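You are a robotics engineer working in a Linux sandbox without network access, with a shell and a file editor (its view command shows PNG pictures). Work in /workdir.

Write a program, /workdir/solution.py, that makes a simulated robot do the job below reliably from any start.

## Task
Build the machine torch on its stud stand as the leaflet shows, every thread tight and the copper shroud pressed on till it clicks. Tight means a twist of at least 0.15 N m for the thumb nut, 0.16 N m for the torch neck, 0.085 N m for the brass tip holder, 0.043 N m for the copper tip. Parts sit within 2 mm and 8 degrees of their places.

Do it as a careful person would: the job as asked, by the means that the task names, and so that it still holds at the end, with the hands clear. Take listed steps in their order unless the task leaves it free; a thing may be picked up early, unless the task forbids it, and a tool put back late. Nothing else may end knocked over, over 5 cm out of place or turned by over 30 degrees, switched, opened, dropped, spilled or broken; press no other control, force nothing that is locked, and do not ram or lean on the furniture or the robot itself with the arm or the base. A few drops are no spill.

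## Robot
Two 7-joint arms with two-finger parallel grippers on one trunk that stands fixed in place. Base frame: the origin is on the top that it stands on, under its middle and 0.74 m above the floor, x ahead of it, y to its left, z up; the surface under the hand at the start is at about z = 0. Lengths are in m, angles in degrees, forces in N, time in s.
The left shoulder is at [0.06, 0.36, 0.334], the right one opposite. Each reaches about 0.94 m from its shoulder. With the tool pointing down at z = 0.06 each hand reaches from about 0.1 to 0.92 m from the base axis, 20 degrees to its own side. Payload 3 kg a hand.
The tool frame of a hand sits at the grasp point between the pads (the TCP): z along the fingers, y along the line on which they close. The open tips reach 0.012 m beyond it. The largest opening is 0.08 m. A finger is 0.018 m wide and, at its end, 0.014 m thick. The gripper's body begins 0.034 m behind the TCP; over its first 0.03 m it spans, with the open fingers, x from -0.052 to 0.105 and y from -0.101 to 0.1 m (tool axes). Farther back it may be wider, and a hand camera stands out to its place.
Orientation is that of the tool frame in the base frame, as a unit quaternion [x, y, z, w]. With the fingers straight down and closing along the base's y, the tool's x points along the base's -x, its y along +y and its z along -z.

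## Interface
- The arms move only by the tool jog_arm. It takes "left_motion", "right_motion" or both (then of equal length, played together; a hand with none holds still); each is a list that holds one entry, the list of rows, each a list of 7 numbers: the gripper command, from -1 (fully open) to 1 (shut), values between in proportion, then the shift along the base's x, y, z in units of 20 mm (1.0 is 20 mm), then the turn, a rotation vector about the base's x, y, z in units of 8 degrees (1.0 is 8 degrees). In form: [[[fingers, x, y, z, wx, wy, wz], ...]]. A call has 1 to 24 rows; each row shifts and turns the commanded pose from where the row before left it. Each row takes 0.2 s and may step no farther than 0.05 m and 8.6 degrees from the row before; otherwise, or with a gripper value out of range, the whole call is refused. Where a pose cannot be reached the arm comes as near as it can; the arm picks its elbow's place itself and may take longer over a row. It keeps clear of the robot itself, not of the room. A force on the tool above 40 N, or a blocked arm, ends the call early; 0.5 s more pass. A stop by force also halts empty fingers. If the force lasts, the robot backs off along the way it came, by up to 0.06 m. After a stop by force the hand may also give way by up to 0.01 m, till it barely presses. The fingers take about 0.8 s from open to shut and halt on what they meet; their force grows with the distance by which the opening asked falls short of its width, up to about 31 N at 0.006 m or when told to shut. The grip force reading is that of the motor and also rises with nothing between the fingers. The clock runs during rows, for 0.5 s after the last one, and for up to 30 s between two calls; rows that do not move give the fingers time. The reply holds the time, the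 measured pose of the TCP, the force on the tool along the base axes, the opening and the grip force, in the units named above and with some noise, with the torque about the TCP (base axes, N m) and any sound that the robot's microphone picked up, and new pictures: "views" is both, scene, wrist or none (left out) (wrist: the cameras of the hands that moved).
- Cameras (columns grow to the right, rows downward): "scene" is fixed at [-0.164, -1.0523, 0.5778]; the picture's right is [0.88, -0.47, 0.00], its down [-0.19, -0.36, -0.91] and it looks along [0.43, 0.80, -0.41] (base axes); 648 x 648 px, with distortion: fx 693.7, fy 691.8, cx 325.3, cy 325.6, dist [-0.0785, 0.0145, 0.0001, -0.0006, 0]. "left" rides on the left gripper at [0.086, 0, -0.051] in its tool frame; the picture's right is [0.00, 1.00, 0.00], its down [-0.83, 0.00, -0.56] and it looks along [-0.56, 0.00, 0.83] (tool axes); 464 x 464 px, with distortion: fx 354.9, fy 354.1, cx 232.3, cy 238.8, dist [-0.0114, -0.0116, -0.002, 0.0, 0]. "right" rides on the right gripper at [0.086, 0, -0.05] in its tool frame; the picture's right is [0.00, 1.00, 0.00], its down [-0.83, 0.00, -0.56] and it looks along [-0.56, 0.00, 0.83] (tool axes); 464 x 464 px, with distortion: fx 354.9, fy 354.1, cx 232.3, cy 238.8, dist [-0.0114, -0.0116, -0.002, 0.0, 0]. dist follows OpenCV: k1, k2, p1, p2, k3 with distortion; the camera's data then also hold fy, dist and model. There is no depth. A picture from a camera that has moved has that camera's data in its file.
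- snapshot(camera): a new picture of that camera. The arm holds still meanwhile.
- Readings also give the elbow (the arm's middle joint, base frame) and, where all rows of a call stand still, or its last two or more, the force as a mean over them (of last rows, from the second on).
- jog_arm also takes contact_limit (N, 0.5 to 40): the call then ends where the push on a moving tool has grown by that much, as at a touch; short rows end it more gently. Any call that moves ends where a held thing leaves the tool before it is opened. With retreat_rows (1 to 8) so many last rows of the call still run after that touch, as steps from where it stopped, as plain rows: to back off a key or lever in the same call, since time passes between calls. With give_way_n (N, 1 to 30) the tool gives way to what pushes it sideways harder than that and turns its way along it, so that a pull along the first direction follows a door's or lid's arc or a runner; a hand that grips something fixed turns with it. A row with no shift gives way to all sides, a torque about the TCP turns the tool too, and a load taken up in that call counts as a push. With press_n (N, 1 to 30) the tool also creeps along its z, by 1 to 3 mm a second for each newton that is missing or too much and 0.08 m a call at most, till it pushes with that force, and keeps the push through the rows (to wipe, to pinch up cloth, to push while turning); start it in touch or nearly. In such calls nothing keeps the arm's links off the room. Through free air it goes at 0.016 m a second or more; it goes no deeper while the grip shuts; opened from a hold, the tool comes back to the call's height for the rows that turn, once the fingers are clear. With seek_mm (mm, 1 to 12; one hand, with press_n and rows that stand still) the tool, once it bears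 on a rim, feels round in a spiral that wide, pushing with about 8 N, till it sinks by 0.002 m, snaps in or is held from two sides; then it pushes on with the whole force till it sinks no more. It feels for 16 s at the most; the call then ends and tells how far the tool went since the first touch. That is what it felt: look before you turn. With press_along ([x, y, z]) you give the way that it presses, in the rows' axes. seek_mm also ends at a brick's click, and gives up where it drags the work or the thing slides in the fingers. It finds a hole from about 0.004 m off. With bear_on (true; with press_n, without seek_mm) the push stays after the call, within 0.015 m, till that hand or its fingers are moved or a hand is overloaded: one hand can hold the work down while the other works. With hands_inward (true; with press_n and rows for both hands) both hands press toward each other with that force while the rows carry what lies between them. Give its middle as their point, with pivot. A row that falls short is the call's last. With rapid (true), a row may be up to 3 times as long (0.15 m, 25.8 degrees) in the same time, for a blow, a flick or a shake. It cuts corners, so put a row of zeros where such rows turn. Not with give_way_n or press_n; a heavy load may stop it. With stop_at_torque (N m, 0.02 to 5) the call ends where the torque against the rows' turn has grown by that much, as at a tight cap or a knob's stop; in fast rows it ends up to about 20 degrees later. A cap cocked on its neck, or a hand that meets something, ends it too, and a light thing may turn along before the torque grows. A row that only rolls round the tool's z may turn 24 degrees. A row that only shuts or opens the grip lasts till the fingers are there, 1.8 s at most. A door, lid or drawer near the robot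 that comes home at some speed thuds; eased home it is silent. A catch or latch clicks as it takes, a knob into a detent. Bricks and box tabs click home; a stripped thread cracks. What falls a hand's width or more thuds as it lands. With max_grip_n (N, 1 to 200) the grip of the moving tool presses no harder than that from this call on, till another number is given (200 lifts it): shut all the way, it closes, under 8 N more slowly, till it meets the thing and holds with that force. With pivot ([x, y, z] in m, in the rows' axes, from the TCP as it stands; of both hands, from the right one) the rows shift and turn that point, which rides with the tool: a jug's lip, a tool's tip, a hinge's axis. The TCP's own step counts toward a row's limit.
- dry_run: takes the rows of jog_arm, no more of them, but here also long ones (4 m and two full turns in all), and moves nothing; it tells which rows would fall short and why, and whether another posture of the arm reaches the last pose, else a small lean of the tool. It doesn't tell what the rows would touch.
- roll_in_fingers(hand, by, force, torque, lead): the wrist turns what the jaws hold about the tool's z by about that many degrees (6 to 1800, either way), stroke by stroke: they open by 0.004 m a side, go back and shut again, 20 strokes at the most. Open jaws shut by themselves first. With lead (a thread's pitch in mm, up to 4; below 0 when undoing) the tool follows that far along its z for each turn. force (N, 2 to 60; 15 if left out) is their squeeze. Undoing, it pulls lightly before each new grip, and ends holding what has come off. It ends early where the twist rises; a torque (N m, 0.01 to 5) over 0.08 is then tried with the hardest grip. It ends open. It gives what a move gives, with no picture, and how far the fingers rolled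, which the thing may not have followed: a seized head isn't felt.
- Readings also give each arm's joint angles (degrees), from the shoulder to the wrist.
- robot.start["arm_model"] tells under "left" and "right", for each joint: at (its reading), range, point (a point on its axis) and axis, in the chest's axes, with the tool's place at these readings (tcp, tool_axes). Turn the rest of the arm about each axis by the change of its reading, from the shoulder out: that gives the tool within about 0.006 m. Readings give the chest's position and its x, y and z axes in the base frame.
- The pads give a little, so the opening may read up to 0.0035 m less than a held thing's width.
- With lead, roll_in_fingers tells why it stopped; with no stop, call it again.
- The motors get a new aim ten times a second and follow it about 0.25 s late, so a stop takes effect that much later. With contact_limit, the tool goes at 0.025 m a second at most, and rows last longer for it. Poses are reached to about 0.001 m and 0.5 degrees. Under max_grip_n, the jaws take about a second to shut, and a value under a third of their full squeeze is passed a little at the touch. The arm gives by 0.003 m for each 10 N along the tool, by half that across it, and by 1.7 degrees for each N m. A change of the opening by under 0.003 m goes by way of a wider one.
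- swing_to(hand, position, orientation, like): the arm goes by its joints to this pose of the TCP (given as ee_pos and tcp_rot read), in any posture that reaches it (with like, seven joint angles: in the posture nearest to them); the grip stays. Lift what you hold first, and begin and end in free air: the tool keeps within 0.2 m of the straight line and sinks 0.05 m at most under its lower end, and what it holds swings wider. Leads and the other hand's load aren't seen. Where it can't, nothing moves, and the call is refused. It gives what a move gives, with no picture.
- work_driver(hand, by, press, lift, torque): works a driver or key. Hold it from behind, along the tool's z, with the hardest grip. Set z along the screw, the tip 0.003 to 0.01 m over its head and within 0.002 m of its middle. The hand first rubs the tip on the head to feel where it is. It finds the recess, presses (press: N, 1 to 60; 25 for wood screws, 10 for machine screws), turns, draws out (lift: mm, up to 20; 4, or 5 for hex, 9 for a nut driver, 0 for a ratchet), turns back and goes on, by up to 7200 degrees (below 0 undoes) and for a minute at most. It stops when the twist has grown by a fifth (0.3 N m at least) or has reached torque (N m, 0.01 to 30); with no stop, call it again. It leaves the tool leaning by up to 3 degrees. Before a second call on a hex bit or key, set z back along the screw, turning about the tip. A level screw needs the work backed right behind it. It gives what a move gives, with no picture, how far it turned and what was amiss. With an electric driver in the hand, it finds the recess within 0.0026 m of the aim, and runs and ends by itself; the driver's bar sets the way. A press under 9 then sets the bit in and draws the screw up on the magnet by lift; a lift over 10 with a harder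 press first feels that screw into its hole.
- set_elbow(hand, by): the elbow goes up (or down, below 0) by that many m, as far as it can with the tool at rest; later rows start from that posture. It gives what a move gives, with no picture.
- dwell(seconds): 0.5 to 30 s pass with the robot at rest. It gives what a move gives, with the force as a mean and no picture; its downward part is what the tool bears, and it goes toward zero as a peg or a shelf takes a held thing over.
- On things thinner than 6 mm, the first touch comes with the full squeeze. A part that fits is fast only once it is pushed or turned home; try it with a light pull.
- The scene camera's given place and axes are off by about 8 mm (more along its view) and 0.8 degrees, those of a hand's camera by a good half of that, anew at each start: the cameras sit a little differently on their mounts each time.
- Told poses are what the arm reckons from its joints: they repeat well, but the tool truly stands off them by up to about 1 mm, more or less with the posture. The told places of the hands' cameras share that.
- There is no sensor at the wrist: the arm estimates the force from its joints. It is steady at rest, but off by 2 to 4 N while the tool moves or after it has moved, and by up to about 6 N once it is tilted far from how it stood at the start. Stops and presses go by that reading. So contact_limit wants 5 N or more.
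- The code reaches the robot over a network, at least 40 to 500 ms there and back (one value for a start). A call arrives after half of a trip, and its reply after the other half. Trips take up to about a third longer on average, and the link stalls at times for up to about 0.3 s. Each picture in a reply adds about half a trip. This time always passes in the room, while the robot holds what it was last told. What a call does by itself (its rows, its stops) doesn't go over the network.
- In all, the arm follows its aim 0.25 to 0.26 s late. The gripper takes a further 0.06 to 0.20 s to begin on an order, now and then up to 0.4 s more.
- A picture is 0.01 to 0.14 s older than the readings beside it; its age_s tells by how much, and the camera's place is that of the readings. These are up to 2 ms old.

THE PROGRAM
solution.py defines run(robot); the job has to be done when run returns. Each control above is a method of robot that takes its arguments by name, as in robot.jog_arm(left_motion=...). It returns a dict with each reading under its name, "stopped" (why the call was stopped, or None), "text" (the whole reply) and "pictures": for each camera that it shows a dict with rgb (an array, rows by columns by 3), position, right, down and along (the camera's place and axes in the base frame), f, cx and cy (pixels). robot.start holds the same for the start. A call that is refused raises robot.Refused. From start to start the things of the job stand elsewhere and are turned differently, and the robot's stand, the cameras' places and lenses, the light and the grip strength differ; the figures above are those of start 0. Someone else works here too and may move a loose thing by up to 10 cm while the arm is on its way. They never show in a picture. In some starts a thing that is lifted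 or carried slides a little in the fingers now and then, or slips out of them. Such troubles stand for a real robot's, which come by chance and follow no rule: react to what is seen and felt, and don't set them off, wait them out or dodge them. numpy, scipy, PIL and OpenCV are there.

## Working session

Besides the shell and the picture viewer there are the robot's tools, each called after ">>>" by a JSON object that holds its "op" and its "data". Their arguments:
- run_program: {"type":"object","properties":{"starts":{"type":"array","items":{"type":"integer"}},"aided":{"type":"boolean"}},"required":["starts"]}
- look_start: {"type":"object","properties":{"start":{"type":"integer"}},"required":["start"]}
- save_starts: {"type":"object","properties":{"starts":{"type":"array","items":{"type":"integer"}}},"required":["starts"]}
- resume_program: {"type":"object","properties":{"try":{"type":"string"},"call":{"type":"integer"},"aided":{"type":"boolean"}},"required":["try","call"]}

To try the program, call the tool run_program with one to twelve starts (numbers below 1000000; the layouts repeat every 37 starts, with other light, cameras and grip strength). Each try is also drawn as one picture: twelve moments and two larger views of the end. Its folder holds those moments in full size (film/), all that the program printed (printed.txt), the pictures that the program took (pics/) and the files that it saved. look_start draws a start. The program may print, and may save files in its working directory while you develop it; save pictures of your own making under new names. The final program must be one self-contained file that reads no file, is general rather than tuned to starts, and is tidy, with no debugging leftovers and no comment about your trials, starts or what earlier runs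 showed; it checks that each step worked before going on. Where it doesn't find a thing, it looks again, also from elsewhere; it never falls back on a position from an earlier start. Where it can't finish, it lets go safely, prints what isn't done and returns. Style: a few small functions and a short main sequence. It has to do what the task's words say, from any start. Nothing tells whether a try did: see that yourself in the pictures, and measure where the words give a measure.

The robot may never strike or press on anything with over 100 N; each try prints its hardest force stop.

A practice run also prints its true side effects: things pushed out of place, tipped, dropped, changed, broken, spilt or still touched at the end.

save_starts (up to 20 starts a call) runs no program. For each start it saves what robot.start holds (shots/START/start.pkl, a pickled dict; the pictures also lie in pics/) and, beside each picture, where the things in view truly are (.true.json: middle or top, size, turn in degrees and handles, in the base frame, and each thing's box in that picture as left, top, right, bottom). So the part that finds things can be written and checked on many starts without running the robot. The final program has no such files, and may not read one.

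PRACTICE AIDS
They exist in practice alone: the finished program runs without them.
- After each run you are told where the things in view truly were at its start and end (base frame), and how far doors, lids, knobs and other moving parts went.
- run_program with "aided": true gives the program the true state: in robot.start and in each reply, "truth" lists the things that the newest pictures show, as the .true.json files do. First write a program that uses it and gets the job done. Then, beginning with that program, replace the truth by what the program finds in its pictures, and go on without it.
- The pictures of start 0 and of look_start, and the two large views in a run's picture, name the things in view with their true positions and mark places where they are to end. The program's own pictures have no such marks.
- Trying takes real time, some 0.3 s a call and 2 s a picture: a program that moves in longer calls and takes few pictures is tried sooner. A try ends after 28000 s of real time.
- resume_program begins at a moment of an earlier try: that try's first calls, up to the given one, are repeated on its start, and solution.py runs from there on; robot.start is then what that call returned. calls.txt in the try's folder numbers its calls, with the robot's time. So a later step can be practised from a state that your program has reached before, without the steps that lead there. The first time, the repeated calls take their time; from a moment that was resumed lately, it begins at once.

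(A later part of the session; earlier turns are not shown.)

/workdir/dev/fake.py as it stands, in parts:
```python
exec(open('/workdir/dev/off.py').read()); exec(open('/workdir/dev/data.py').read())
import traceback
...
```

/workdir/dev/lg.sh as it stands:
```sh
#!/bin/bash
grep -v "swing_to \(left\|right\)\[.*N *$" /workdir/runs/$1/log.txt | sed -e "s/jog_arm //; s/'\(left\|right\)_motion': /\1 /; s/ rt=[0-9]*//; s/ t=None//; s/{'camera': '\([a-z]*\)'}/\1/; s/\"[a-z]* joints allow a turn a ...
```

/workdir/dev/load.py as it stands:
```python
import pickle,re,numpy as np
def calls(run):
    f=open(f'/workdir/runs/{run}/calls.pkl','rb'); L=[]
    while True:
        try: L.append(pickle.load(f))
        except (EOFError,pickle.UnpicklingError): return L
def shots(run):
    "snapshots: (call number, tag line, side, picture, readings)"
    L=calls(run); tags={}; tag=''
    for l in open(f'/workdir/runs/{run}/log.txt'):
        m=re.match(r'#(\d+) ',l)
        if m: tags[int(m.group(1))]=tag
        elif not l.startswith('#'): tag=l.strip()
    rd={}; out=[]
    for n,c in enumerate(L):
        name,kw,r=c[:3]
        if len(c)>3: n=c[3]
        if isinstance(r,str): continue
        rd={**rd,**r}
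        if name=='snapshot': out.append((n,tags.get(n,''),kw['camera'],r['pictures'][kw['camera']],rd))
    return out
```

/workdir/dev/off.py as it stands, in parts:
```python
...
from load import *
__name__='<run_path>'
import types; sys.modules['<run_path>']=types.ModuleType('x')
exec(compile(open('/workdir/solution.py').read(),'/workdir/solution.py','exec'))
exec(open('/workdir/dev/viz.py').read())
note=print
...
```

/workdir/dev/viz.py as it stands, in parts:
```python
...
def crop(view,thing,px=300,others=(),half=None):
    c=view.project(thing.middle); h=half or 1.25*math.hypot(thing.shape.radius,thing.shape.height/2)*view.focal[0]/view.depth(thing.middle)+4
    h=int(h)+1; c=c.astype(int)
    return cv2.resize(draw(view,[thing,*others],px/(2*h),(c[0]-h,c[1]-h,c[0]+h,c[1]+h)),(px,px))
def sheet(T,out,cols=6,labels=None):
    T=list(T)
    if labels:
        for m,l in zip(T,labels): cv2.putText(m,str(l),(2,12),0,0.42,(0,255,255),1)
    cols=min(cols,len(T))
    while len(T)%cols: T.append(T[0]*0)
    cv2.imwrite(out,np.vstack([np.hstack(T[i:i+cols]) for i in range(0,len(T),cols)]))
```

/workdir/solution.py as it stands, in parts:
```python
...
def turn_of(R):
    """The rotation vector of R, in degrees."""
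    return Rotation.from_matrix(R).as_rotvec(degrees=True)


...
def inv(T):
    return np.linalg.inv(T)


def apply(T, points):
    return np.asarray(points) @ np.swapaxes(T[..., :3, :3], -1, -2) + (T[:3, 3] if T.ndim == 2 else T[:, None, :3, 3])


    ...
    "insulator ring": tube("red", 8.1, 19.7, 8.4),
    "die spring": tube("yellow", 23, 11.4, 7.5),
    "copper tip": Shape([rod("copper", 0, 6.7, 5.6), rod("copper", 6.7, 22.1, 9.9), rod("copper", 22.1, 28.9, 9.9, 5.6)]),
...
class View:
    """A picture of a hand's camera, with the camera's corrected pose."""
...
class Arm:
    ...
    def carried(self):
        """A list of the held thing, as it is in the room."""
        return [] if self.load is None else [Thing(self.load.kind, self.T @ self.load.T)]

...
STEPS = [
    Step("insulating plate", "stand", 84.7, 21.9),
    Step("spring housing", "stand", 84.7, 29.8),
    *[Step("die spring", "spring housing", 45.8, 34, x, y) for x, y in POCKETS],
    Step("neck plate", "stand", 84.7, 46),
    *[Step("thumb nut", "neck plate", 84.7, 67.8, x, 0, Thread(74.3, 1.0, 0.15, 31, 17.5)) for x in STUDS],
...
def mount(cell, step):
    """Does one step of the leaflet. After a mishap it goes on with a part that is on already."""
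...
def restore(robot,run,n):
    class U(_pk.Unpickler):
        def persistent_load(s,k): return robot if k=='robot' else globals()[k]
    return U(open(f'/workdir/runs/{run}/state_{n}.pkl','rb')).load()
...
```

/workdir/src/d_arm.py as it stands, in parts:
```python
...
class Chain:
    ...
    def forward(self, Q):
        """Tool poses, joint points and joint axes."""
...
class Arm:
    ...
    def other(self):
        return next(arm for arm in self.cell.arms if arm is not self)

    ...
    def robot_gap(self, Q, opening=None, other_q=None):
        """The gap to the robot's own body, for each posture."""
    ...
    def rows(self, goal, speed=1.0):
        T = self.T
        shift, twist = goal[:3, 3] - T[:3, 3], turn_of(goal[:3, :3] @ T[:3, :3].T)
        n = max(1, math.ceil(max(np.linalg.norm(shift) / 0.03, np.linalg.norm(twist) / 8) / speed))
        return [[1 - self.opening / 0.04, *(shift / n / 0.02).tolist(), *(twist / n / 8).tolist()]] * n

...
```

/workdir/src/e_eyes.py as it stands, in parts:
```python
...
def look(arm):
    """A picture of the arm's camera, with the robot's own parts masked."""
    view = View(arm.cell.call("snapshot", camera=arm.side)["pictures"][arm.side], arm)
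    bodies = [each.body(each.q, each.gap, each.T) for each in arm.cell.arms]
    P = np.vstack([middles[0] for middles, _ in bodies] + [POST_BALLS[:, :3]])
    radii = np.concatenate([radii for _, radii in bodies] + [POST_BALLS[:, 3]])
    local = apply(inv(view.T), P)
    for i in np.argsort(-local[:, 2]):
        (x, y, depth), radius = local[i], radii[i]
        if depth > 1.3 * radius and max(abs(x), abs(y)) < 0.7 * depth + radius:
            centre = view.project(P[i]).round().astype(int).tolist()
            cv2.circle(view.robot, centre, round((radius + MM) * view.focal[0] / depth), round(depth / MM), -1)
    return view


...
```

View /tmp/a.png

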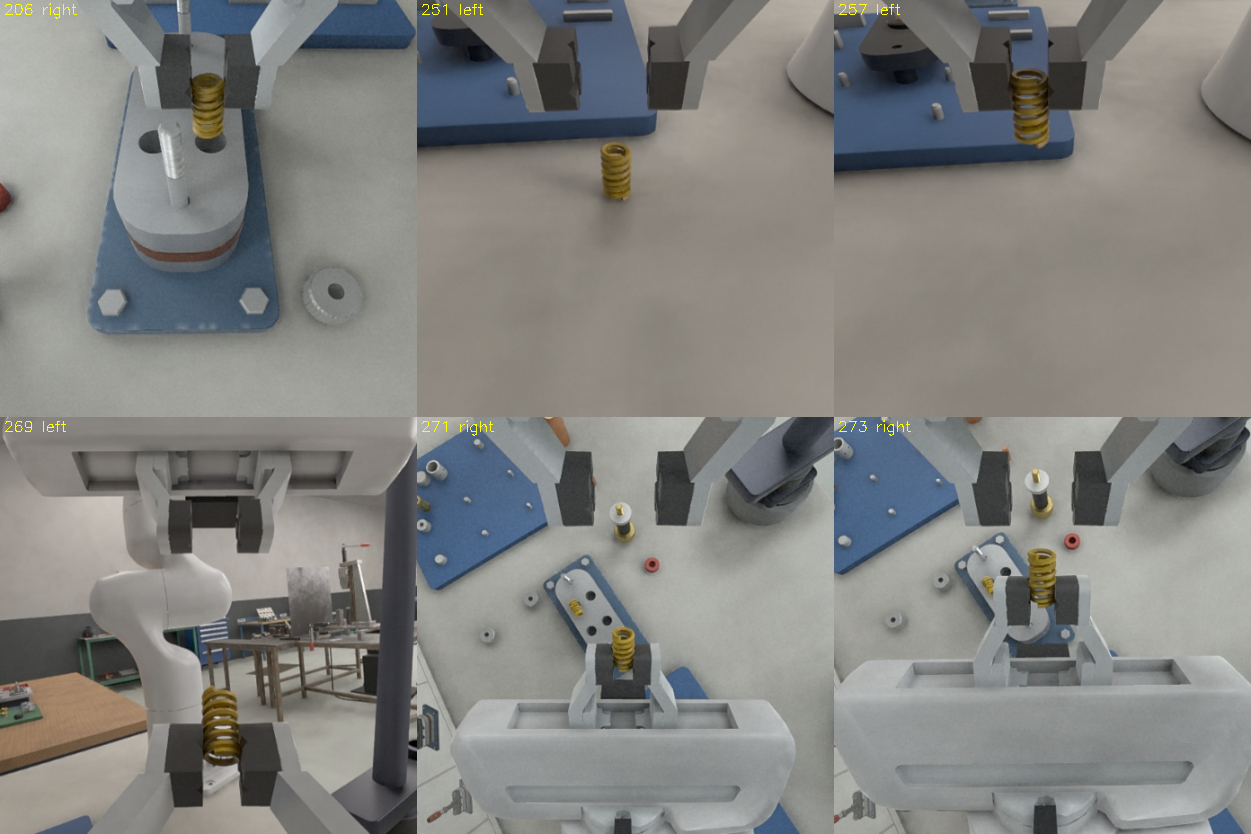

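```bash
cd /workdir && ls runs/026_start24 | head -20; cat > dev/replay.py <<'E'
"replay(run, upto): runs the run's own code on its recorded replies; gives the frames at that call"
import sys,pickle,time,os,glob,types; sys.path.insert(0,'/workdir/dev')
from load import *
__name__='<run_path>'
sys.modules['<run_path>']=types.ModuleType('x')
RUN=sys.argv[1]; RUN=os.path.basename(glob.glob(f'/workdir/runs/{RUN}*')[0])
_p=f'/workdir/runs/{RUN}/code.py' if os.path.exists(f'/workdir/runs/{RUN}/code.py') and not os.environ.get('NEW') else '/workdir/solution.py'
exec(compile(open(_p).read(),_p,'exec'))
exec(open('/workdir/dev/viz.py').read())
class Halt(BaseException): pass
CALLS={c[3]:c for c in calls(RUN)}
REF={}
_n=0
for l in open(f'/workdir/runs/{RUN}/log.txt'):
    m=re.match(r'#(\d+) ',l)
    if m: _n=int(m.group(1))
    elif l.startswith('#- '): REF[_n]=REF.get(_n,0)+1
class Tape:
    class Refused(Exception): pass
    def __init__(s,n,upto): s.n=n; s.upto=upto; s.ref=dict(REF)
    def note(s,*a): pass
    def __getattr__(s,name):
        def call(**kw):
            if s.n>=s.upto:
                f=sys._getframe(1); F={}
                while f: F.setdefault(f.f_code.co_name,dict(f.f_locals)); f=f.f_back
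                raise Halt(F)
            if s.ref.get(s.n): s.ref[s.n]-=1; raise s.Refused('x')
            s.n+=1; c=CALLS[s.n]; assert c[0]==name,(s.n,c[0],name); return c[2]
        return call
def replay(upto):
    n=max(k for k in (int(f.split('_')[-1][:-4]) for f in glob.glob(f'/workdir/runs/{RUN}/state_*.pkl')) if k<upto)
    cell,_=restore(Tape(n,upto),RUN,n)
    try:
        if len(cell.built)==1: _persist(cell,clear_the_stand)
        for step in STEPS[len(cell.built)-1:]: _persist(cell,mount,step)
    except Halt as h: return cell,h.args[0]
    except Failed as e: return cell,{}
def truth(n,kind=''):
    return [(t['name'],np.array(t['centre'])*1000) for t in CALLS[n][2].get('truth',[]) if kind in t['name']]
E
cat > /tmp/t.py <<'E'
exec(open('/workdir/dev/replay.py').read())
for n in (251,257,269,271,273):
    cell,F=replay(n); L=cell.arms[0]
    t=L.carried[0] if L.load else F['home_in']['thing']
    print(n,t.middle*1000,t.axis, F.get('home_in',{}).get('thing',t).middle*1000,[p for _,p in truth(n,'spring')])
print(CALLS[257][2]['truth'][0])
E
python3 /tmp/t.py 026
```

```text
calls.pkl
calls.txt
film
film.png
log.txt
pics
printed.txt
solution.py
state_133.pkl
state_180.pkl
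state_226.pkl
state_92.pkl
251 [249.2606 439.9431   9.7638] [ 0. -0.  1.] [249.2606 439.9431   9.7638] [array([289.,  19.,  38.]), array([302.,   5.,  51.]), array([485., 312.,  12.]), array([365., 439.,  12.]), array([249., 441.,  12.])]
257 [249.2956 437.6157  51.023 ] [-0.026  -0.3501  0.9363] [249.2956 437.6157  51.023 ] [array([289.,  19.,  38.]), array([302.,   5.,  51.]), array([485., 312.,  12.]), array([365., 439.,  12.]), array([250., 447.,  57.])]
269 [259.2374  86.2052 264.1974] [-0.3249 -0.3447  0.8807] [259.2374  86.2052 264.1974] [array([289.,  19.,  38.]), array([302.,   5.,  51.]), array([485., 312.,  12.]), array([365., 439.,  12.]), array([265.,  94., 267.])]
271 [259.3374  86.2052 264.0974] [-0.3249 -0.3447  0.8807] [264.79    92.8915 263.8488] [array([289.,  19.,  38.]), array([302.,   5.,  51.]), array([485., 312.,  12.]), array([365., 439.,  12.]), array([265.,  94., 267.])]
273 [259.3374  86.2052 264.1974] [-0.3249 -0.3447  0.8807] [265.0429  92.8623 262.5029] [array([289.,  19.,  38.]), array([302.,   5.,  51.]), array([485., 312.,  12.]), array([365., 439.,  12.]), array([265.,  94., 267.])]
{'name': 'insulating plate', 'centre': [0.289, 0.019, 0.026], 'size': [0.122, 0.05, 0.008], 'yaw': -90.0, 'tilt': 0, 'foot_top_z': [0.022, 0.03]}
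```

```bash
cd /workdir && sed -i "s#/code.py#/solution.py#g" dev/replay.py && cat > /tmp/t.py <<'E'
exec(open('/workdir/dev/replay.py').read())
T=[]
for n in (206,251,257,269,273):
    cell,F=replay(n); 
    print(n,[t for t in CALLS[n][2]['truth'] if t['name']=='die spring' and (t['centre'][2]>0.02 or n==251 and t['centre'][0]<0.26)])
    arm=cell.arms[n in(206,273)]; p=CALLS[n][2]['pictures'][arm.side]; v=View(p,arm)
    t=arm.carried[0] if arm.load else F['home_in']['thing']
    print(apply(inv(v.T),t.middle)*1000, apply(inv(arm.T),t.middle)*1000,p['f'],(arm.mount[:3,3]*1000),turn_of(arm.mount[:3,:3]))
    T.append(crop(v,t,300,half=50))
sheet(T,'/tmp/a.png')
E
python3 /tmp/t.py 026
```

```text
206 [{'name': 'die spring', 'centre': [0.301, -0.001, 0.065], 'size': [0.012, 0.012, 0.024], 'yaw': -15.0, 'tilt': 3, 'foot_top_z': [0.053, 0.078]}]
[ -0.1597  34.7473 116.0433] [-3.1067 -0.5102 18.4936] 354.9 [ 0.4369 -0.2796 -8.7572] [-0.1316 -0.1358  0.2489]
251 [{'name': 'die spring', 'centre': [0.302, 0.005, 0.051], 'size': [0.012, 0.012, 0.024], 'yaw': -8.0, 'tilt': 73, 'foot_top_z': [0.04, 0.062]}, {'name': 'die spring', 'centre': [0.249, 0.441, 0.012], 'size': [0.012, 0.012, 0.024], 'yaw': 112.0, 'tilt': 0, 'foot_top_z': [0.0, 0.024]}]
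[  3.2968  11.582  127.4506] [ 0.9017  1.1678 48.4072] 354.9 [-2.9769  3.1031  1.4698] [-0.3558  0.1948  0.5567]
257 [{'name': 'die spring', 'centre': [0.302, 0.005, 0.051], 'size': [0.012, 0.012, 0.024], 'yaw': -8.0, 'tilt': 73, 'foot_top_z': [0.04, 0.062]}, {'name': 'die spring', 'centre': [0.25, 0.447, 0.057], 'size': [0.012, 0.012, 0.024], 'yaw': 109.0, 'tilt': 0, 'foot_top_z': [0.045, 0.069]}]
[  3.4152  31.6642 108.3639] [-4.6749  0.7028 20.2547] 354.9 [-2.9769  3.1031  1.4698] [-0.3558  0.1948  0.5567]
269 [{'name': 'die spring', 'centre': [0.302, 0.005, 0.051], 'size': [0.012, 0.012, 0.024], 'yaw': -8.0, 'tilt': 73, 'foot_top_z': [0.04, 0.062]}, {'name': 'die spring', 'centre': [0.265, 0.094, 0.267], 'size': [0.012, 0.012, 0.024], 'yaw': 29.0, 'tilt': 131, 'foot_top_z': [0.254, 0.28]}]
[  3.7508  30.9717 108.4985] [-4.5788  0.5844 20.3538] 354.9 [-2.9769  3.1031  1.4698] [-0.3558  0.1948  0.5567]
273 [{'name': 'die spring', 'centre': [0.302, 0.005, 0.051], 'size': [0.012, 0.012, 0.024], 'yaw': -8.0, 'tilt': 73, 'foot_top_z': [0.04, 0.062]}, {'name': 'die spring', 'centre': [0.265, 0.094, 0.267], 'size': [0.012, 0.012, 0.024], 'yaw': 29.0, 'tilt': 131, 'foot_top_z': [0.254, 0.28]}]
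[ -0.0106  18.     135.5188] [-0.0556  0.5389 44.3026] 354.9 [ 0.4369 -0.2796 -8.7572] [-0.1316 -0.1358  0.2489]
```

View /tmp/a.png

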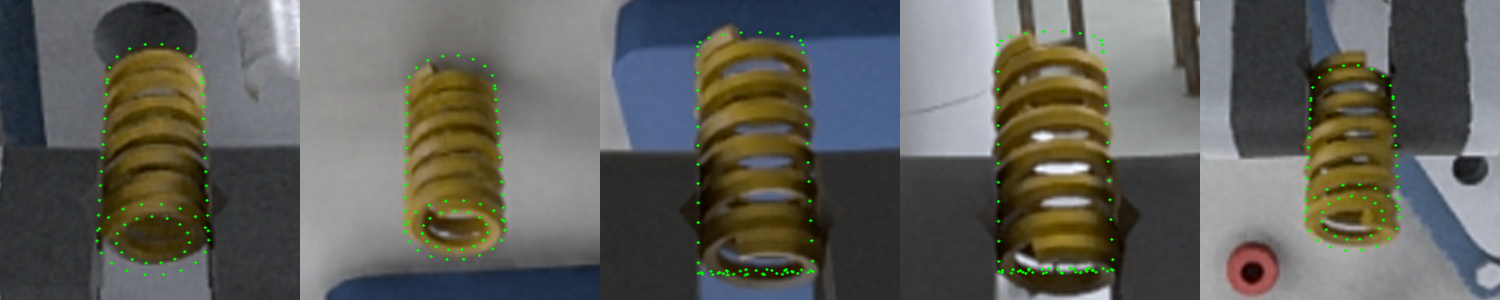

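```bash
cd /workdir && cat > /tmp/t.py <<'E'
exec(open('/workdir/dev/replay.py').read())
T=[]
for n in (192,194,200,203,206,221,224,226):
    if n not in CALLS or CALLS[n][0]!='snapshot': continue
    cell,F=replay(n); 
    print(n,[(t['centre'],t['tilt']) for t in CALLS[n][2]['truth'] if t['name']=='die spring' and (t['centre'][2]>0.02)])
    if n<221: continue
    arm=cell.arms[1]; p=CALLS[n][2]['pictures'][arm.side]; v=View(p,arm)
    T.append(crop(v,cell.in_work,400,half=60))
sheet(T,'/tmp/a.png')
E
python3 /tmp/t.py 026; dev/lg.sh 026_start24 150 | awk '/CHECKPOINT mount die spring/{f++} f==1' | grep -v "^#" | head -12; grep -l spring dev/e*.py dev/x.py; ls runs | tr '\n' ' ' | cut -c1-400
```

```text
203 [([0.326, -0.002, 0.12], 2)]
206 [([0.301, -0.001, 0.065], 3)]
221 [([0.302, 0.005, 0.051], 73)]
224 [([0.302, 0.005, 0.051], 73)]
226 [([0.302, 0.005, 0.051], 73)]
CHECKPOINT mount die spring cpu=47 180
   refresh die spring True 0.58 [367.6 130.5  11.8] [ 0.3 -0.2  0.2] 0
PICK die spring right 1.6 0.0 [ 0.  0. 28.] 0
   home_in 0.65 0.65 [-0.3 -0.1 -0.2] [0. 0. 0.]
   home_in 0.63 0.61 [-0.7  0.  -0.8] [ 0.   0.  -0.1]
   check_grip 0.55 [-2.9 -0.   1.7] [-0.2 -2.6  0. ]
PUT die spring right [ 57.   3.  -1. 149.  -3.  30. -31.]
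   check_grip 0.53 [-0.4  0.4  0.4] [-0.  -1.1 -0. ]
   aim 0.54 [0.5 0.  0.2] [0.   0.   0.09]
   check_grip 0.61 [ 0.3  0.3 -0.8] [ 0.  -3.2 -0. ]
   aim 0.56 [ 0.4 -0.   0.2] [0.   0.   0.01]
   lower 8.9 of 11.8
dev/e4.py
dev/x.py
004_start1 005_start1 006_start3 006_start33 007_start24 008_start24 009_start24 010_start24 011_start24 012_start24 013_start24 014_start24 015_start24 016_start24 017_start24 018_start24 019_start24 020_start0 020_start1 020_start10 020_start27 020_start31 020_start34 020_start35 020_start8 021_start24 022_start24 023_start0 023_start1 023_start10 023_start11 023_start2 023_start3 023_start4 023Traceback (most recent call last):
  File "/tmp/t.py", line 9, in <module>
    T.append(crop(v,cell.in_work,400,half=60))
             ~~~~^^^^^^^^^^^^^^^^^^^^^^^^^^^^
  File "<string>", line 12, in crop
AttributeError: 'NoneType' object has no attribute 'middle'
```

View /tmp/a.png

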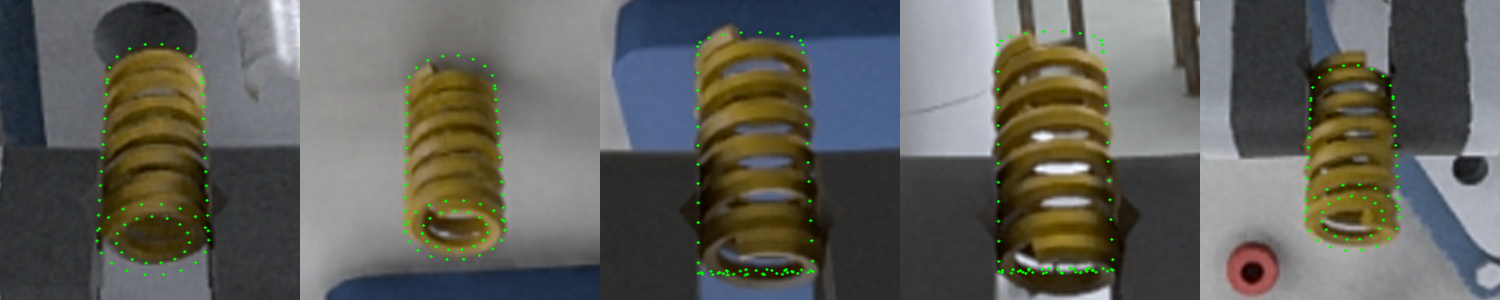

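```bash
cd /workdir && sed -n 1,126p dev/x.py | grep -v "^$" | cut -c1-220 | sed -n 20,126p; for r in 007 008 009 010 011 012 013 014 015 016 017 018 019; do echo "$r: $(grep -c seek_mm runs/${r}_*/log.txt) seeks"; done
```

```text
def close_ups(arm,target,dist,n=2,dips=(50,60,70)):
    V=[];B=[]
    for i in range(n):
        opts=[(b,d,dd) for b in range(0,360,30) for d in dips for dd in (0,0.03) if all(abs((b-o+180)%360-180)>=60 for o in B)]
        k=arm.go_to_any([viewpoint(target,b,d,dist+dd) for b,d,dd in opts],[abs(d-dips[0])/30+dd*30 for b,d,dd in opts])
        if k is None: break
        B.append(opts[k][0]); V.append(look(arm))
    return V
def show(t): return f"{t.kind} {(t.T[:3,3]*1000).round(2)} axis {t.axis.round(4)} yaw {math.degrees(math.atan2(t.T[1,0],t.T[0,0])):.2f}"
def pick(cell,arm,t):
    big='plate' in t.kind or 'housing' in t.kind
    note('LOOK',t.kind); V=close_ups(arm,t.middle,0.19 if big else 0.15)
    H=[fit(Thing(t.kind,t.T@pose(R=turn(UP,a))),V,(8,5,3,3,2,2,1.5)) for a in ((0,15,30,45) if 'holder' in t.kind else (0,))]
    f=max(H,key=lambda h:support(h,V)); note('truth',show(t)); note('fit',show(f)); t.T=f.T
    t.T=pose(f.middle,shortest_turn(f.axis,UP)@f.T[:3,:3])@pose([0,0,-t.shape.height/2])
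    w=WIDTH[t.kind]*MM; gap=min(0.08,w+0.012)
    yaws=(0,180) if big else range(0,360,60) if 'holder' in t.kind else range(0,360,15)
    G=np.array([pose(R=turn(UP,y+(90 if 'holder' in t.kind else 0)))@pose([-0.014 if big and 'neck' not in t.kind else 0,0,TCPZ[t.kind]*MM],DOWN) for y in yaws])
    tools=t.T@G; room=cell.hand_gap(tools,gap,[t]); ok=np.flatnonzero(room>0.0002)
    index,Q,cost=arm.ways_down(tools[ok],0.05,gap,[t]); cost=cost+(0.012-room[ok][index])*150
    arm.set_fingers(gap)
    for k in np.argsort(cost)[:4]:
        if arm.travel(Q[k]): break
    else: raise Failed('no grasp')
    goal=tools[ok][index[k]]; note('GRASP',room[ok][index[k]]); v=look(arm); note('pre',show(fit(t,[v],spread=(.005,.005,1e-4,1e-3,1e-3,.1))))
    arm.slide(shifted(goal,0.006*UP)); arm.slide(goal,contact_limit=8)
    arm.set_fingers(0,max_grip_n=200 if big or 'neck' in t.kind else 15)
    cell.things.remove(t); arm.load=Thing(t.kind,inv(arm.T)@t.T); arm.load.T[1,3]=0
    look(arm); arm.slide(shifted(arm.T,0.06*UP)); note('HELD',show(arm.load)); look(arm)
def watch(arm,point,bearings=None):
    opts=[(b,d,r,dist) for b in range(0,360,20) for d in (0,10,20,30,40) for r in (0,180) for dist in (0.2,0.24,0.28)]
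    y=arm.other.T[:3,1]
    k=arm.go_to_any([viewpoint(point,b,d,dist,r) for b,d,r,dist in opts],[d/20+dist*20+abs(abs(heading(b)@y)-0.8)*3 for b,d,r,dist in opts])
    note('WATCH',None if k is None else opts[k]); look(arm)
def hover(cell,arm,D,rise,yaws):
    tools=np.array([D@pose(R=turn(UP,y))@inv(arm.load.T) for y in yaws]); gap=arm.gap+0.006
    room=np.min([cell.hand_gap(np.array([shifted(T,h*UP) for T in tools]),gap) for h in (0,0.01,0.02,0.03)],axis=0); note('room',room*1000)
    ok=np.flatnonzero(room>min(0.0002,room.max()-1e-5))
    index,Q,cost=arm.ways_down(tools[ok],rise,gap,[]); cost=cost+(0.012-room[ok][index])*300
    for k in np.argsort(cost)[:4]:
        if arm.travel(Q[k]): return tools[ok][index[k]]
    raise Failed('no way')
def settle(arm,goal):
    for i in range(3):
        arm.slide(goal); d,a=apart(arm.T,goal)
        if d<0.0003 and a<0.2: break
    note('settled',(arm.T[:3,3]-goal[:3,3])*1000,turn_of(arm.T[:3,:3]@goal[:3,:3].T))
def boards(cell):
    SHAPES['b1']=Shape([slab('blue',0,12,262,235,6)]); SHAPES['b2']=Shape([slab('blue',0,12,202,220,6)])
    if not any(t.kind=='b2' for t in cell.things): cell.things.append(Thing('b2',pose([0.354,-0.241,0],turn(UP,-93))))
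def get(cell,kind,done=()): return [t for t in cell.things if t.kind==kind and t.score!=9][0]
def arm_for(cell,t):
    for arm in sorted(cell.arms,key=lambda a:abs(np.linalg.norm(t.T[:3,3]-a.foot)-0.52)): arm.other.park(); return arm
def leave(cell,arm,D,open_by=0.008,rise=0.06):
    arm.set_fingers(arm.gap+open_by); cell.things.append(Thing(arm.load.kind,D,9)); arm.load=None; arm.slide(shifted(arm.T,rise*UP)); look(arm)
def lower(cell,arm,goal,drop,limit=6):
    settle(arm,shifted(goal,drop*UP)); look(arm); checkpoint(cell,'hover '+arm.load.kind,goal=goal)
    r=arm.slide(shifted(goal,-0.003*UP),contact_limit=limit); note('DEPTH',(arm.T[:3,3]-goal[:3,3])*1000); look(arm)
    if arm.T[2,3]-goal[2,3]>0.004:
        arm.jog([[1,0,0,0,0,0,0]]*2,press_n=8,seek_mm=3); note('DEPTH',(arm.T[:3,3]-goal[:3,3])*1000); look(arm)
def twist(arm,deg,lead=0,per=24,still=0,**o):
    n=math.ceil(abs(deg)/per); z=arm.T[:3,2]
    rows=[[1-arm.opening/0.04,*(z*lead*MM*deg/360/n/0.02).tolist(),*(z*deg/n/8).tolist()]]*n+[[1-arm.opening/0.04,0,0,0,0,0,0]]*still
    R0=arm.T[:3,:3]; r=arm.jog(rows,**o); note('   turned',round(turn_of(arm.T[:3,:3]@R0.T)@z,1),'q',arm.q); return r
def mz(arm,n=12):
    M=[arm.cell.call('jog_arm',**{arm.side+'_motion':[[[1-arm.opening/0.04,0,0,0,0,0,0]]]})[arm.side+'_moment'] for i in range(n)]
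    M=np.array(M); note('   MZ',M.mean(0),M.std(0))
def recentre(arm,q7=100):
    "open fingers: elbow back to the middle, wrist wound back"
    T=arm.T; best=None
    goals=np.array([T@pose(R=turn(UP,a)) for a in range(0,360,10)]); i,Q=arm.chain.postures(goals,(-12,))
    k=np.argmin(np.abs(Q[:,6]-q7)); G=goals[i[k]]
    arm.slide(shifted(T,0.03*UP)); arm.cell.call('swing_to',hand=arm.side,position=(G[:3,3]+0.03*UP).tolist(),like=Q[k].tolist(),orientation=Rotation.from_matrix(G[:3,:3]).as_quat().tolist())
    settle(arm,G); note(arm.q)
def profile(arm,n,step,per=5):
    for k in range(n):
        z=arm.T[:3,2]; m=math.ceil(step/per)
        r=arm.jog([[1,0,0,0,*(z*step/m/8).tolist()]]*m)
        note('   P',(k+1)*step,r[arm.side+'_moment'][2],r[arm.side+'_finger_gap'],r[arm.side+'_wrist_force'],r['stopped'] or '',[l for l in r['text'].split('\n') if 'sound' in l or 'heard' in l])
def hover2(cell,arm,D,rise,yaws=range(0,360,10)):
    tools=np.array([D@pose(R=turn(UP,y))@inv(arm.load.T) for y in yaws]); up=np.array([shifted(T,rise*UP) for T in tools])
    i,Q=arm.chain.postures(up,(-35,-25,-15,0)); c=np.abs(Q[:,6]-100)+np.abs(Q[:,2]+20)*2
    for k in np.argsort(c)[:4]:
        if arm.travel(Q[k]): note(arm.q); return tools[i[k]]
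    raise Failed('no way')
def height(arm,kind,z0,span=8):
    v=look(arm); xy=np.array([0.2902,0.0197])
    H=[fit(Thing(kind,pose([*xy,z0+z*MM],turn(UP,a))),[v],(3,2,2,1.5),(3e-4,3e-4,0.01,1e-3,1e-3,0.3)) for z in np.arange(-span,1.5,1.0) for a in ((0,20,40) if 'holder' in kind else (0,))]
    t=max(H,key=lambda h:support(h,[v])); note('HEIGHT',show(t),round(support(t,[v]),1)); return t
def screw(cell,arm,kind,D,lead,stop,strokes=14):
    goal=hover2(cell,arm,D,0.025); settle(arm,shifted(goal,0.004*UP)); look(arm); checkpoint(cell,'hover '+kind,goal=goal)
    arm.slide(shifted(goal,-0.02*UP),contact_limit=5); note('DEPTH',(arm.T[:3,3]-goal[:3,3])*1000); look(arm)
    if arm.T[2,3]-goal[2,3]>-0.0015: arm.jog([[1,0,0,0,0,0,0]]*2,press_n=6,seek_mm=2); note('DEPTH',(arm.T[:3,3]-goal[:3,3])*1000); look(arm)
    w=arm.gap; z=(arm.T@arm.load.T)[2,3]; arm.load=None
    twist(arm,240,lead,stop_at_torque=stop)
    for k in range(strokes):
        arm.set_fingers(w+0.009); twist(arm,-240); t=height(arm,kind,z,4); z=t.T[2,3]
        arm.set_fingers(0,max_grip_n=20)
        r=twist(arm,240,lead,stop_at_torque=stop)
        if r['stopped']: break
    checkpoint(cell,'seated '+kind)
    arm.set_fingers(w+0.009); twist(arm,-120); t=height(arm,kind,z,4)
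    arm.set_fingers(0,max_grip_n=200); profile(arm,16,5)
    arm.set_fingers(w+0.009); t=height(arm,kind,z,4); t.score=9; cell.things.append(t); arm.slide(shifted(arm.T,0.05*UP)); checkpoint(cell,'done '+kind); return t
def drop_on(cell,A,kind,z,entry):
    D=pose([0.2902,0.0197,z]); goal=hover2(cell,A,D,entry-z+0.02); lower(cell,A,goal,entry-z+0.003); return D
007: 0 seeks
008: 1 seeks
009: 1 seeks
010: 1 seeks
011: 0 seeks
012: 0 seeks
013: 0 seeks
014: 0 seeks
015: 1 seeks
016: 0 seeks
017: 0 seeks
018: 0 seeks
019: 0 seeks
```

```bash
cd /workdir && for r in 007 008 009 010 015 017 018 019; do echo == $r; grep -h "^DEPTH\|^settled\|CHECKPOINT hover\|since the first touch" runs/${r}_*/log.txt | sed 's/.*STOP/STOP/' | cut -c1-170; done; python3 - <<'E'
import sys; sys.path.insert(0,'dev')
from load import *
# stiction: commanded vs measured
from scipy.spatial.transform import Rotation as R
for run in ['026_start24']:
    cmd={}; E=[]
    for name,kw,r,n in calls(run):
        if name=='swing_to': s=kw['hand']; cmd[s]=np.array(kw['position']); k='swing'
        elif name=='jog_arm':
            s='left' if 'left_motion' in kw else 'right'; rows=np.array(kw[s+'_motion'][0])
            if s not in cmd: continue
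            d=rows[:,1:4].sum(0)*0.02; cmd[s]=cmd[s]+d; k='still' if not np.any(d) else 'small' if np.linalg.norm(d)<0.005 else 'big'
            if r['stopped'] or 'press_n' in kw: cmd.pop(s); continue
        else: continue
        E.append((k,(np.array(r[s+'_ee_pos'])-cmd[s])*1000))
    for k in ('swing','big','small','still'):
        A=np.array([e for kk,e in E if kk==k]); print(k,len(A),A.mean(0).round(2),A.std(0).round(2))
E
```

```text
== 007
== 008
settled [-0.3221  0.2169  0.1347] [0.0001 0.0002 0.0578]
CHECKPOINT hover 98
STOP stopped in row 2 (right hand): it sank and bears again, or is held from two sides; the commanded pose is now the measured one {'the right tool went since the first t
== 009
settled [-0.2515  0.2773 -0.197 ] [ 0.0053 -0.4801 -0.0591]
CHECKPOINT hover spring housing 134
DEPTH [-0.0515 -1.3227 51.903 ]
STOP stopped in row 2 (right hand): it sank and bears again, or is held from two sides; the commanded pose is now the measured one {'the right tool went since the first t
DEPTH [-0.0515 -1.6227 -0.097 ]
settled [ 0.1083 -0.445   0.1875] [-0.0136  0.0006 -0.0414]
CHECKPOINT hover die spring 164
DEPTH [ 0.0083 -0.245   0.2875]
settled [ 0.1756  0.0283 -0.1152] [ 0.4071  0.3095 -0.0534]
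CHECKPOINT hover die spring 188
DEPTH [0.3756 0.2283 0.1848]
settled [ 0.5637  0.1605 -0.7779] [-0.0875  0.4387 -0.0683]
CHECKPOINT hover die spring 213
DEPTH [-0.7363 -0.2395 -1.4779]
settled [-0.0334 -0.1093  0.2121] [0.2732 0.2416 0.0111]
CHECKPOINT hover die spring 237
DEPTH [-0.0334  0.7907 -0.3879]
== 010
settled [-0.2632  0.5111 -0.4899] [-0.1623  0.324   0.2433]
CHECKPOINT hover neck plate 272
DEPTH [ 0.1368 -0.1889 25.8101]
STOP 2 (right hand): it sank and bears again, or is held from two sides {'the right tool went since the first touch': [-0.0011, -0.0014, 0.0001]} 
DEPTH [-0.9632 -1.5889  1.2101]
== 015
settled [-0.1273  0.0715  0.1422] [ 0.0411 -0.03   -0.1594]
CHECKPOINT hover torch neck 380
DEPTH [ 0.1727  0.0715 -4.5578]
#383 t=717.4 rt=97 jog_arm {'left_motion': '2x[1, 0, 0, 0, 0, 0, 0]', 'press_n': 6, 'seek_mm': 2} p=[0.2919, 0.0207, 0.1437] F=[-4.1, 6.1, 5.1] M=[0.39, 0.18, -0.2] g=0.0
DEPTH [ 1.9727  0.9715 -5.0578]
== 017
== 018
== 019
settled [-0.2963 -0.1164  0.2012] [-0.1087 -0.052  -0.2586]
CHECKPOINT hover copper shroud 647
DEPTH [-0.1963 -0.0164  0.2012]
swing 128 [ 0.06 -0.05 -0.03] [0.44 0.38 0.3 ]
big 35 [-0.04 -0.31  0.02] [0.4  0.43 0.46]
small 15 [ 0.05 -0.02  0.07] [0.36 0.26 0.38]
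still 12 [ 0.1  -0.4   0.11] [0.27 0.38 0.58]
```

```bash
cd /workdir && grep -H "REFUSED" runs/02[2-6]*/log.txt | cut -c6-140 | head -40; cat > /tmp/t.py <<'E'
exec(open('/workdir/dev/replay.py').read())
cell,F=replay(231)
for side,a,b in (('right',230,[51,61,32,77,-38,30,-176]),('right',232,[35,79,64,74,-77,47,-164]),('left',260,[30,4,-19,160,-157,30,8])):
    cell.readings.update(CALLS[a][2]); arm=cell.arms[side=='right']
    Q=np.linspace(arm.q,b,7); T,P,A=arm.chain.forward(Q)
    print(side,arm.q,arm.other.q); print((T[:,:3,3]*1000).round().T); print('elbow',(P[-1,3]*1000).round(),'wrist',(P[-1,5]*1000).round(),'tool z',T[-1,:3,2].round(2)); print(arm.robot_gap(Q)*1000)
E
python3 /tmp/t.py 026
```

```text
023_start11/log.txt:#- swing_to left[73, 43, -1, 62, -43, 102, -4] REFUSED it found no way there; nothing moved
023_start11/log.txt:#- swing_to left[65, 44, 14, 61, -52, 105, -1] REFUSED it found no way there; nothing moved
026_start24/log.txt:#- swing_to right[51, 61, 32, 77, -38, 30, -176] REFUSED it found no way there; nothing moved
026_start24/log.txt:#- swing_to right[35, 79, 64, 74, -77, 47, -164] REFUSED it found no way there; nothing moved
026_start24/log.txt:#- swing_to left[30, 4, -19, 160, -157, 30, 8] REFUSED it found no way there; nothing moved
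right [  48.1   14.4   13.5  112.3  -20.1   48.2 -157.4] [-78.   -0.1 -55.5 135.2   0.1  44.8  52.7]
[[387. 371. 350. 327. 301. 277. 254.]
 [174. 226. 274. 317. 355. 387. 414.]
 [265. 236. 206. 175. 145. 114.  84.]]
elbow [221. -91. 426.] wrist [259. 254. 243.] tool z [ 0.01  0.38 -0.93]
[121.2371  95.4301  68.978   56.0711  32.9341  22.6831  20.5278]
right [  42.1   45.7   39.9   70.4  -46.4   70.5 -165.5] [-78.   -0.1 -55.5 135.1   0.2  44.9  52.7]
[[389. 372. 350. 325. 298. 271. 245.]
 [331. 349. 366. 380. 393. 405. 415.]
 [276. 230. 189. 153. 124. 101.  86.]]
elbow [ 277. -117.  359.] wrist [271. 258. 245.] tool z [-0.01  0.38 -0.92]
[78.118  49.0772 30.0118 21.7798 23.2851 20.6555 13.2342]
left [  -5.9    6.4  -35.3  157.4 -154.8  -26.9   21.2] [ -52.9    0.    -9.4  135.1    0.    44.9 -165.5]
[[249. 276. 307. 341. 375. 406. 432.]
 [446. 440. 429. 411. 385. 349. 304.]
 [110.  93.  81.  75.  74.  80.  91.]]
elbow [160. 333. 644.] wrist [344. 305. 298.] tool z [ 0.71  0.08 -0.7 ]
[ 50.3729  72.2098  93.7469  96.8794 101.7619 100.3685  99.2723]
```

```bash
cd /workdir && python3 - <<'E'
import sys,glob,re,collections; sys.path.insert(0,'dev')
from load import *
C=collections.Counter()
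for r in sorted(glob.glob('runs/0[01]*'))+['runs/021_start24','runs/022_start24']:
    try: L=calls(r.split('/')[1])
    except Exception: continue
    for c in L:
        rep=c[2]
        if isinstance(rep,str): continue
        if rep.get('stopped'): C[re.sub(r'[-\d.]+','N',rep['stopped']).replace('left','H').replace('right','H')]+=1
        for l in rep.get('text','').split('\n'):
            if ('short' in l or 'reach' in l) : C['T '+re.sub(r'[-\d.]+','N',l).replace('left','H').replace('right','H')[:300]]+=1
for k,v in C.most_common(20): print(v,k)
E
```

```text
31 T H hand out of reach, approached as far as the arm can: row N (row N: joint N at its end (N is at the shoulder); short by N m and N degrees)
13 stopped in row N (H hand): the force on the tool changed by as much as was asked; the commanded pose now lies on the row's line, as far along as the tool got
6 T every row is in reach
4 stopped in row N (H hand): the torque grew by the amount asked; the commanded pose is now the measured one
3 stopped in row N (H hand): it sank and bears again, or is held from two sides; the commanded pose is now the measured one
3 T H hand would fall short: row N, N, N, N, N, N, N, N, N, N (row N: the arm would meet the robot's body; short by N m and N degrees; no clear posture reaches the last pose from here)
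2 stopped in row N (H hand): the force on the tool changed by as much as was asked (hand on the other arm); the commanded pose now lies on the row's line, as far along as the tool got
2 stopped in row N (H hand): the force on the tool passed its limit at N N (the readings are from after the stop); the commanded pose is now the measured one
2 T H hand out of reach, approached as far as the arm can: row N (row N: the arm would meet the robot's body; short by N m and N degrees)
2 T H hand would fall short: row N, N, N, N, N, N, N, N, N, N, N, N, N, N, N, N, N, N, N, N (row N: the arm would meet the robot's body; short by N m and N degrees; no clear posture reaches the last pose from here)
2 T H hand would fall short: row N, N, N, N, N, N, N, N, N, N, N, N, N, N, N, N, N, N, N, N, N (row N: the arm would meet the robot's body; short by N m and N degrees; no clear posture reaches the last pose from here)
2 T H hand would fall short: row N, N, N, N, N, N, N, N, N, N, N, N, N (row N: the arm would meet the robot's body; short by N m and N degrees; no clear posture reaches the last pose from here)
1 stopped (H hand): the force on the tool passed its limit at N N (the readings are from after the stop); the commanded pose is now the measured one
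1 T H hand would fall short: row N, N, N, N, N, N, N, N, N, N, N, N, N, N, N, N (row N: the arm would meet the other arm; short by N m and N degrees; no clear posture reaches the last pose from here)
1 T H hand out of reach, approached as far as the arm can: row N (row N: the arm would meet the other arm; short by N m and N degrees)
1 T H hand would fall short: row N, N, N, N, N, N, N, N, N, N, N, N, N, N, N, N, N, N, N, N, N, N, N, N (row N: the arm would meet the robot's body; short by N m and N degrees; no clear posture reaches the last pose from here)
1 T H hand would fall short: row N, N, N, N, N, N, N, N, N, N, N, N, N, N, N (row N: the arm would meet the other arm; short by N m and N degrees; no clear posture reaches the last pose from here)
1 T H hand would fall short: row N, N, N, N, N, N, N, N, N, N, N (row N: the arm would meet the robot's body; short by N m and N degrees; no clear posture reaches the last pose from here)
1 T H hand would fall short: row N, N, N, N, N, N, N, N, N, N, N, N, N, N, N (row N: the arm would meet the robot's body; short by N m and N degrees; no clear posture reaches the last pose from here)
1 T H hand would fall short: row N, N, N, N, N, N, N, N, N (row N: the arm would meet the robot's body; short by N m and N degrees; no clear posture reaches the last pose from here)
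```

```bash
cd /workdir && python3 - <<'E'
import sys,glob,re,collections; sys.path.insert(0,'dev')
from load import *
k=0
for r in sorted(glob.glob('runs/0[01]*'))+['runs/021_start24','runs/022_start24']:
    try: L=calls(r.split('/')[1])
    except Exception: continue
    for i,c in enumerate(L[:-1]):
        rep=c[2]
        if isinstance(rep,str) or c[0]!='jog_arm': continue
        if 'out of reach' in rep.get('text',''):
            s='left' if 'left_motion' in c[1] else 'right'
            nx=next((d for d in L[i+1:] if d[0]!='snapshot' and d[0]!='dry_run'),None)
            if nx and nx[0]=='jog_arm' and s+'_motion' in nx[1] and 'out of reach' not in nx[2]['text']:
                d=np.array(nx[1][s+'_motion'][0])[:,1:4].sum(0)*20
                print(r,[l[-90:] for l in rep['text'].split('\n') if 'out of reach' in l],rep['stopped'],'next err',((np.array(nx[2][s+'_ee_pos'])-rep[s+'_ee_pos'])*1000-d).round(1)); k+=1
                if k==1: print([x for x in rep if 'reach' in x])
E
```

```text
runs/014_start24 [': row 1 (row 1: joint 7 at its end (1 is at the shoulder); short by 0.0 m and 5.0 degrees)'] None next err [0. 0. 0.]
['left hand out of reach, approached as far as the arm can']
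runs/016_start24 ["m can: row 4 (row 4: the arm would meet the robot's body; short by 0.0 m and 18.0 degrees)"] None next err [-0.2 -0.1  0.2]
runs/016_start24 ["m can: row 4 (row 4: the arm would meet the robot's body; short by 0.0 m and 23.0 degrees)"] None next err [ 0.4  0.5 -0.3]
runs/021_start24 ['arm can: row 2 (row 2: the arm would meet the other arm; short by 0.009 m and 0.0 degrees)'] None next err [ 0.   1.2 -0.1]
```

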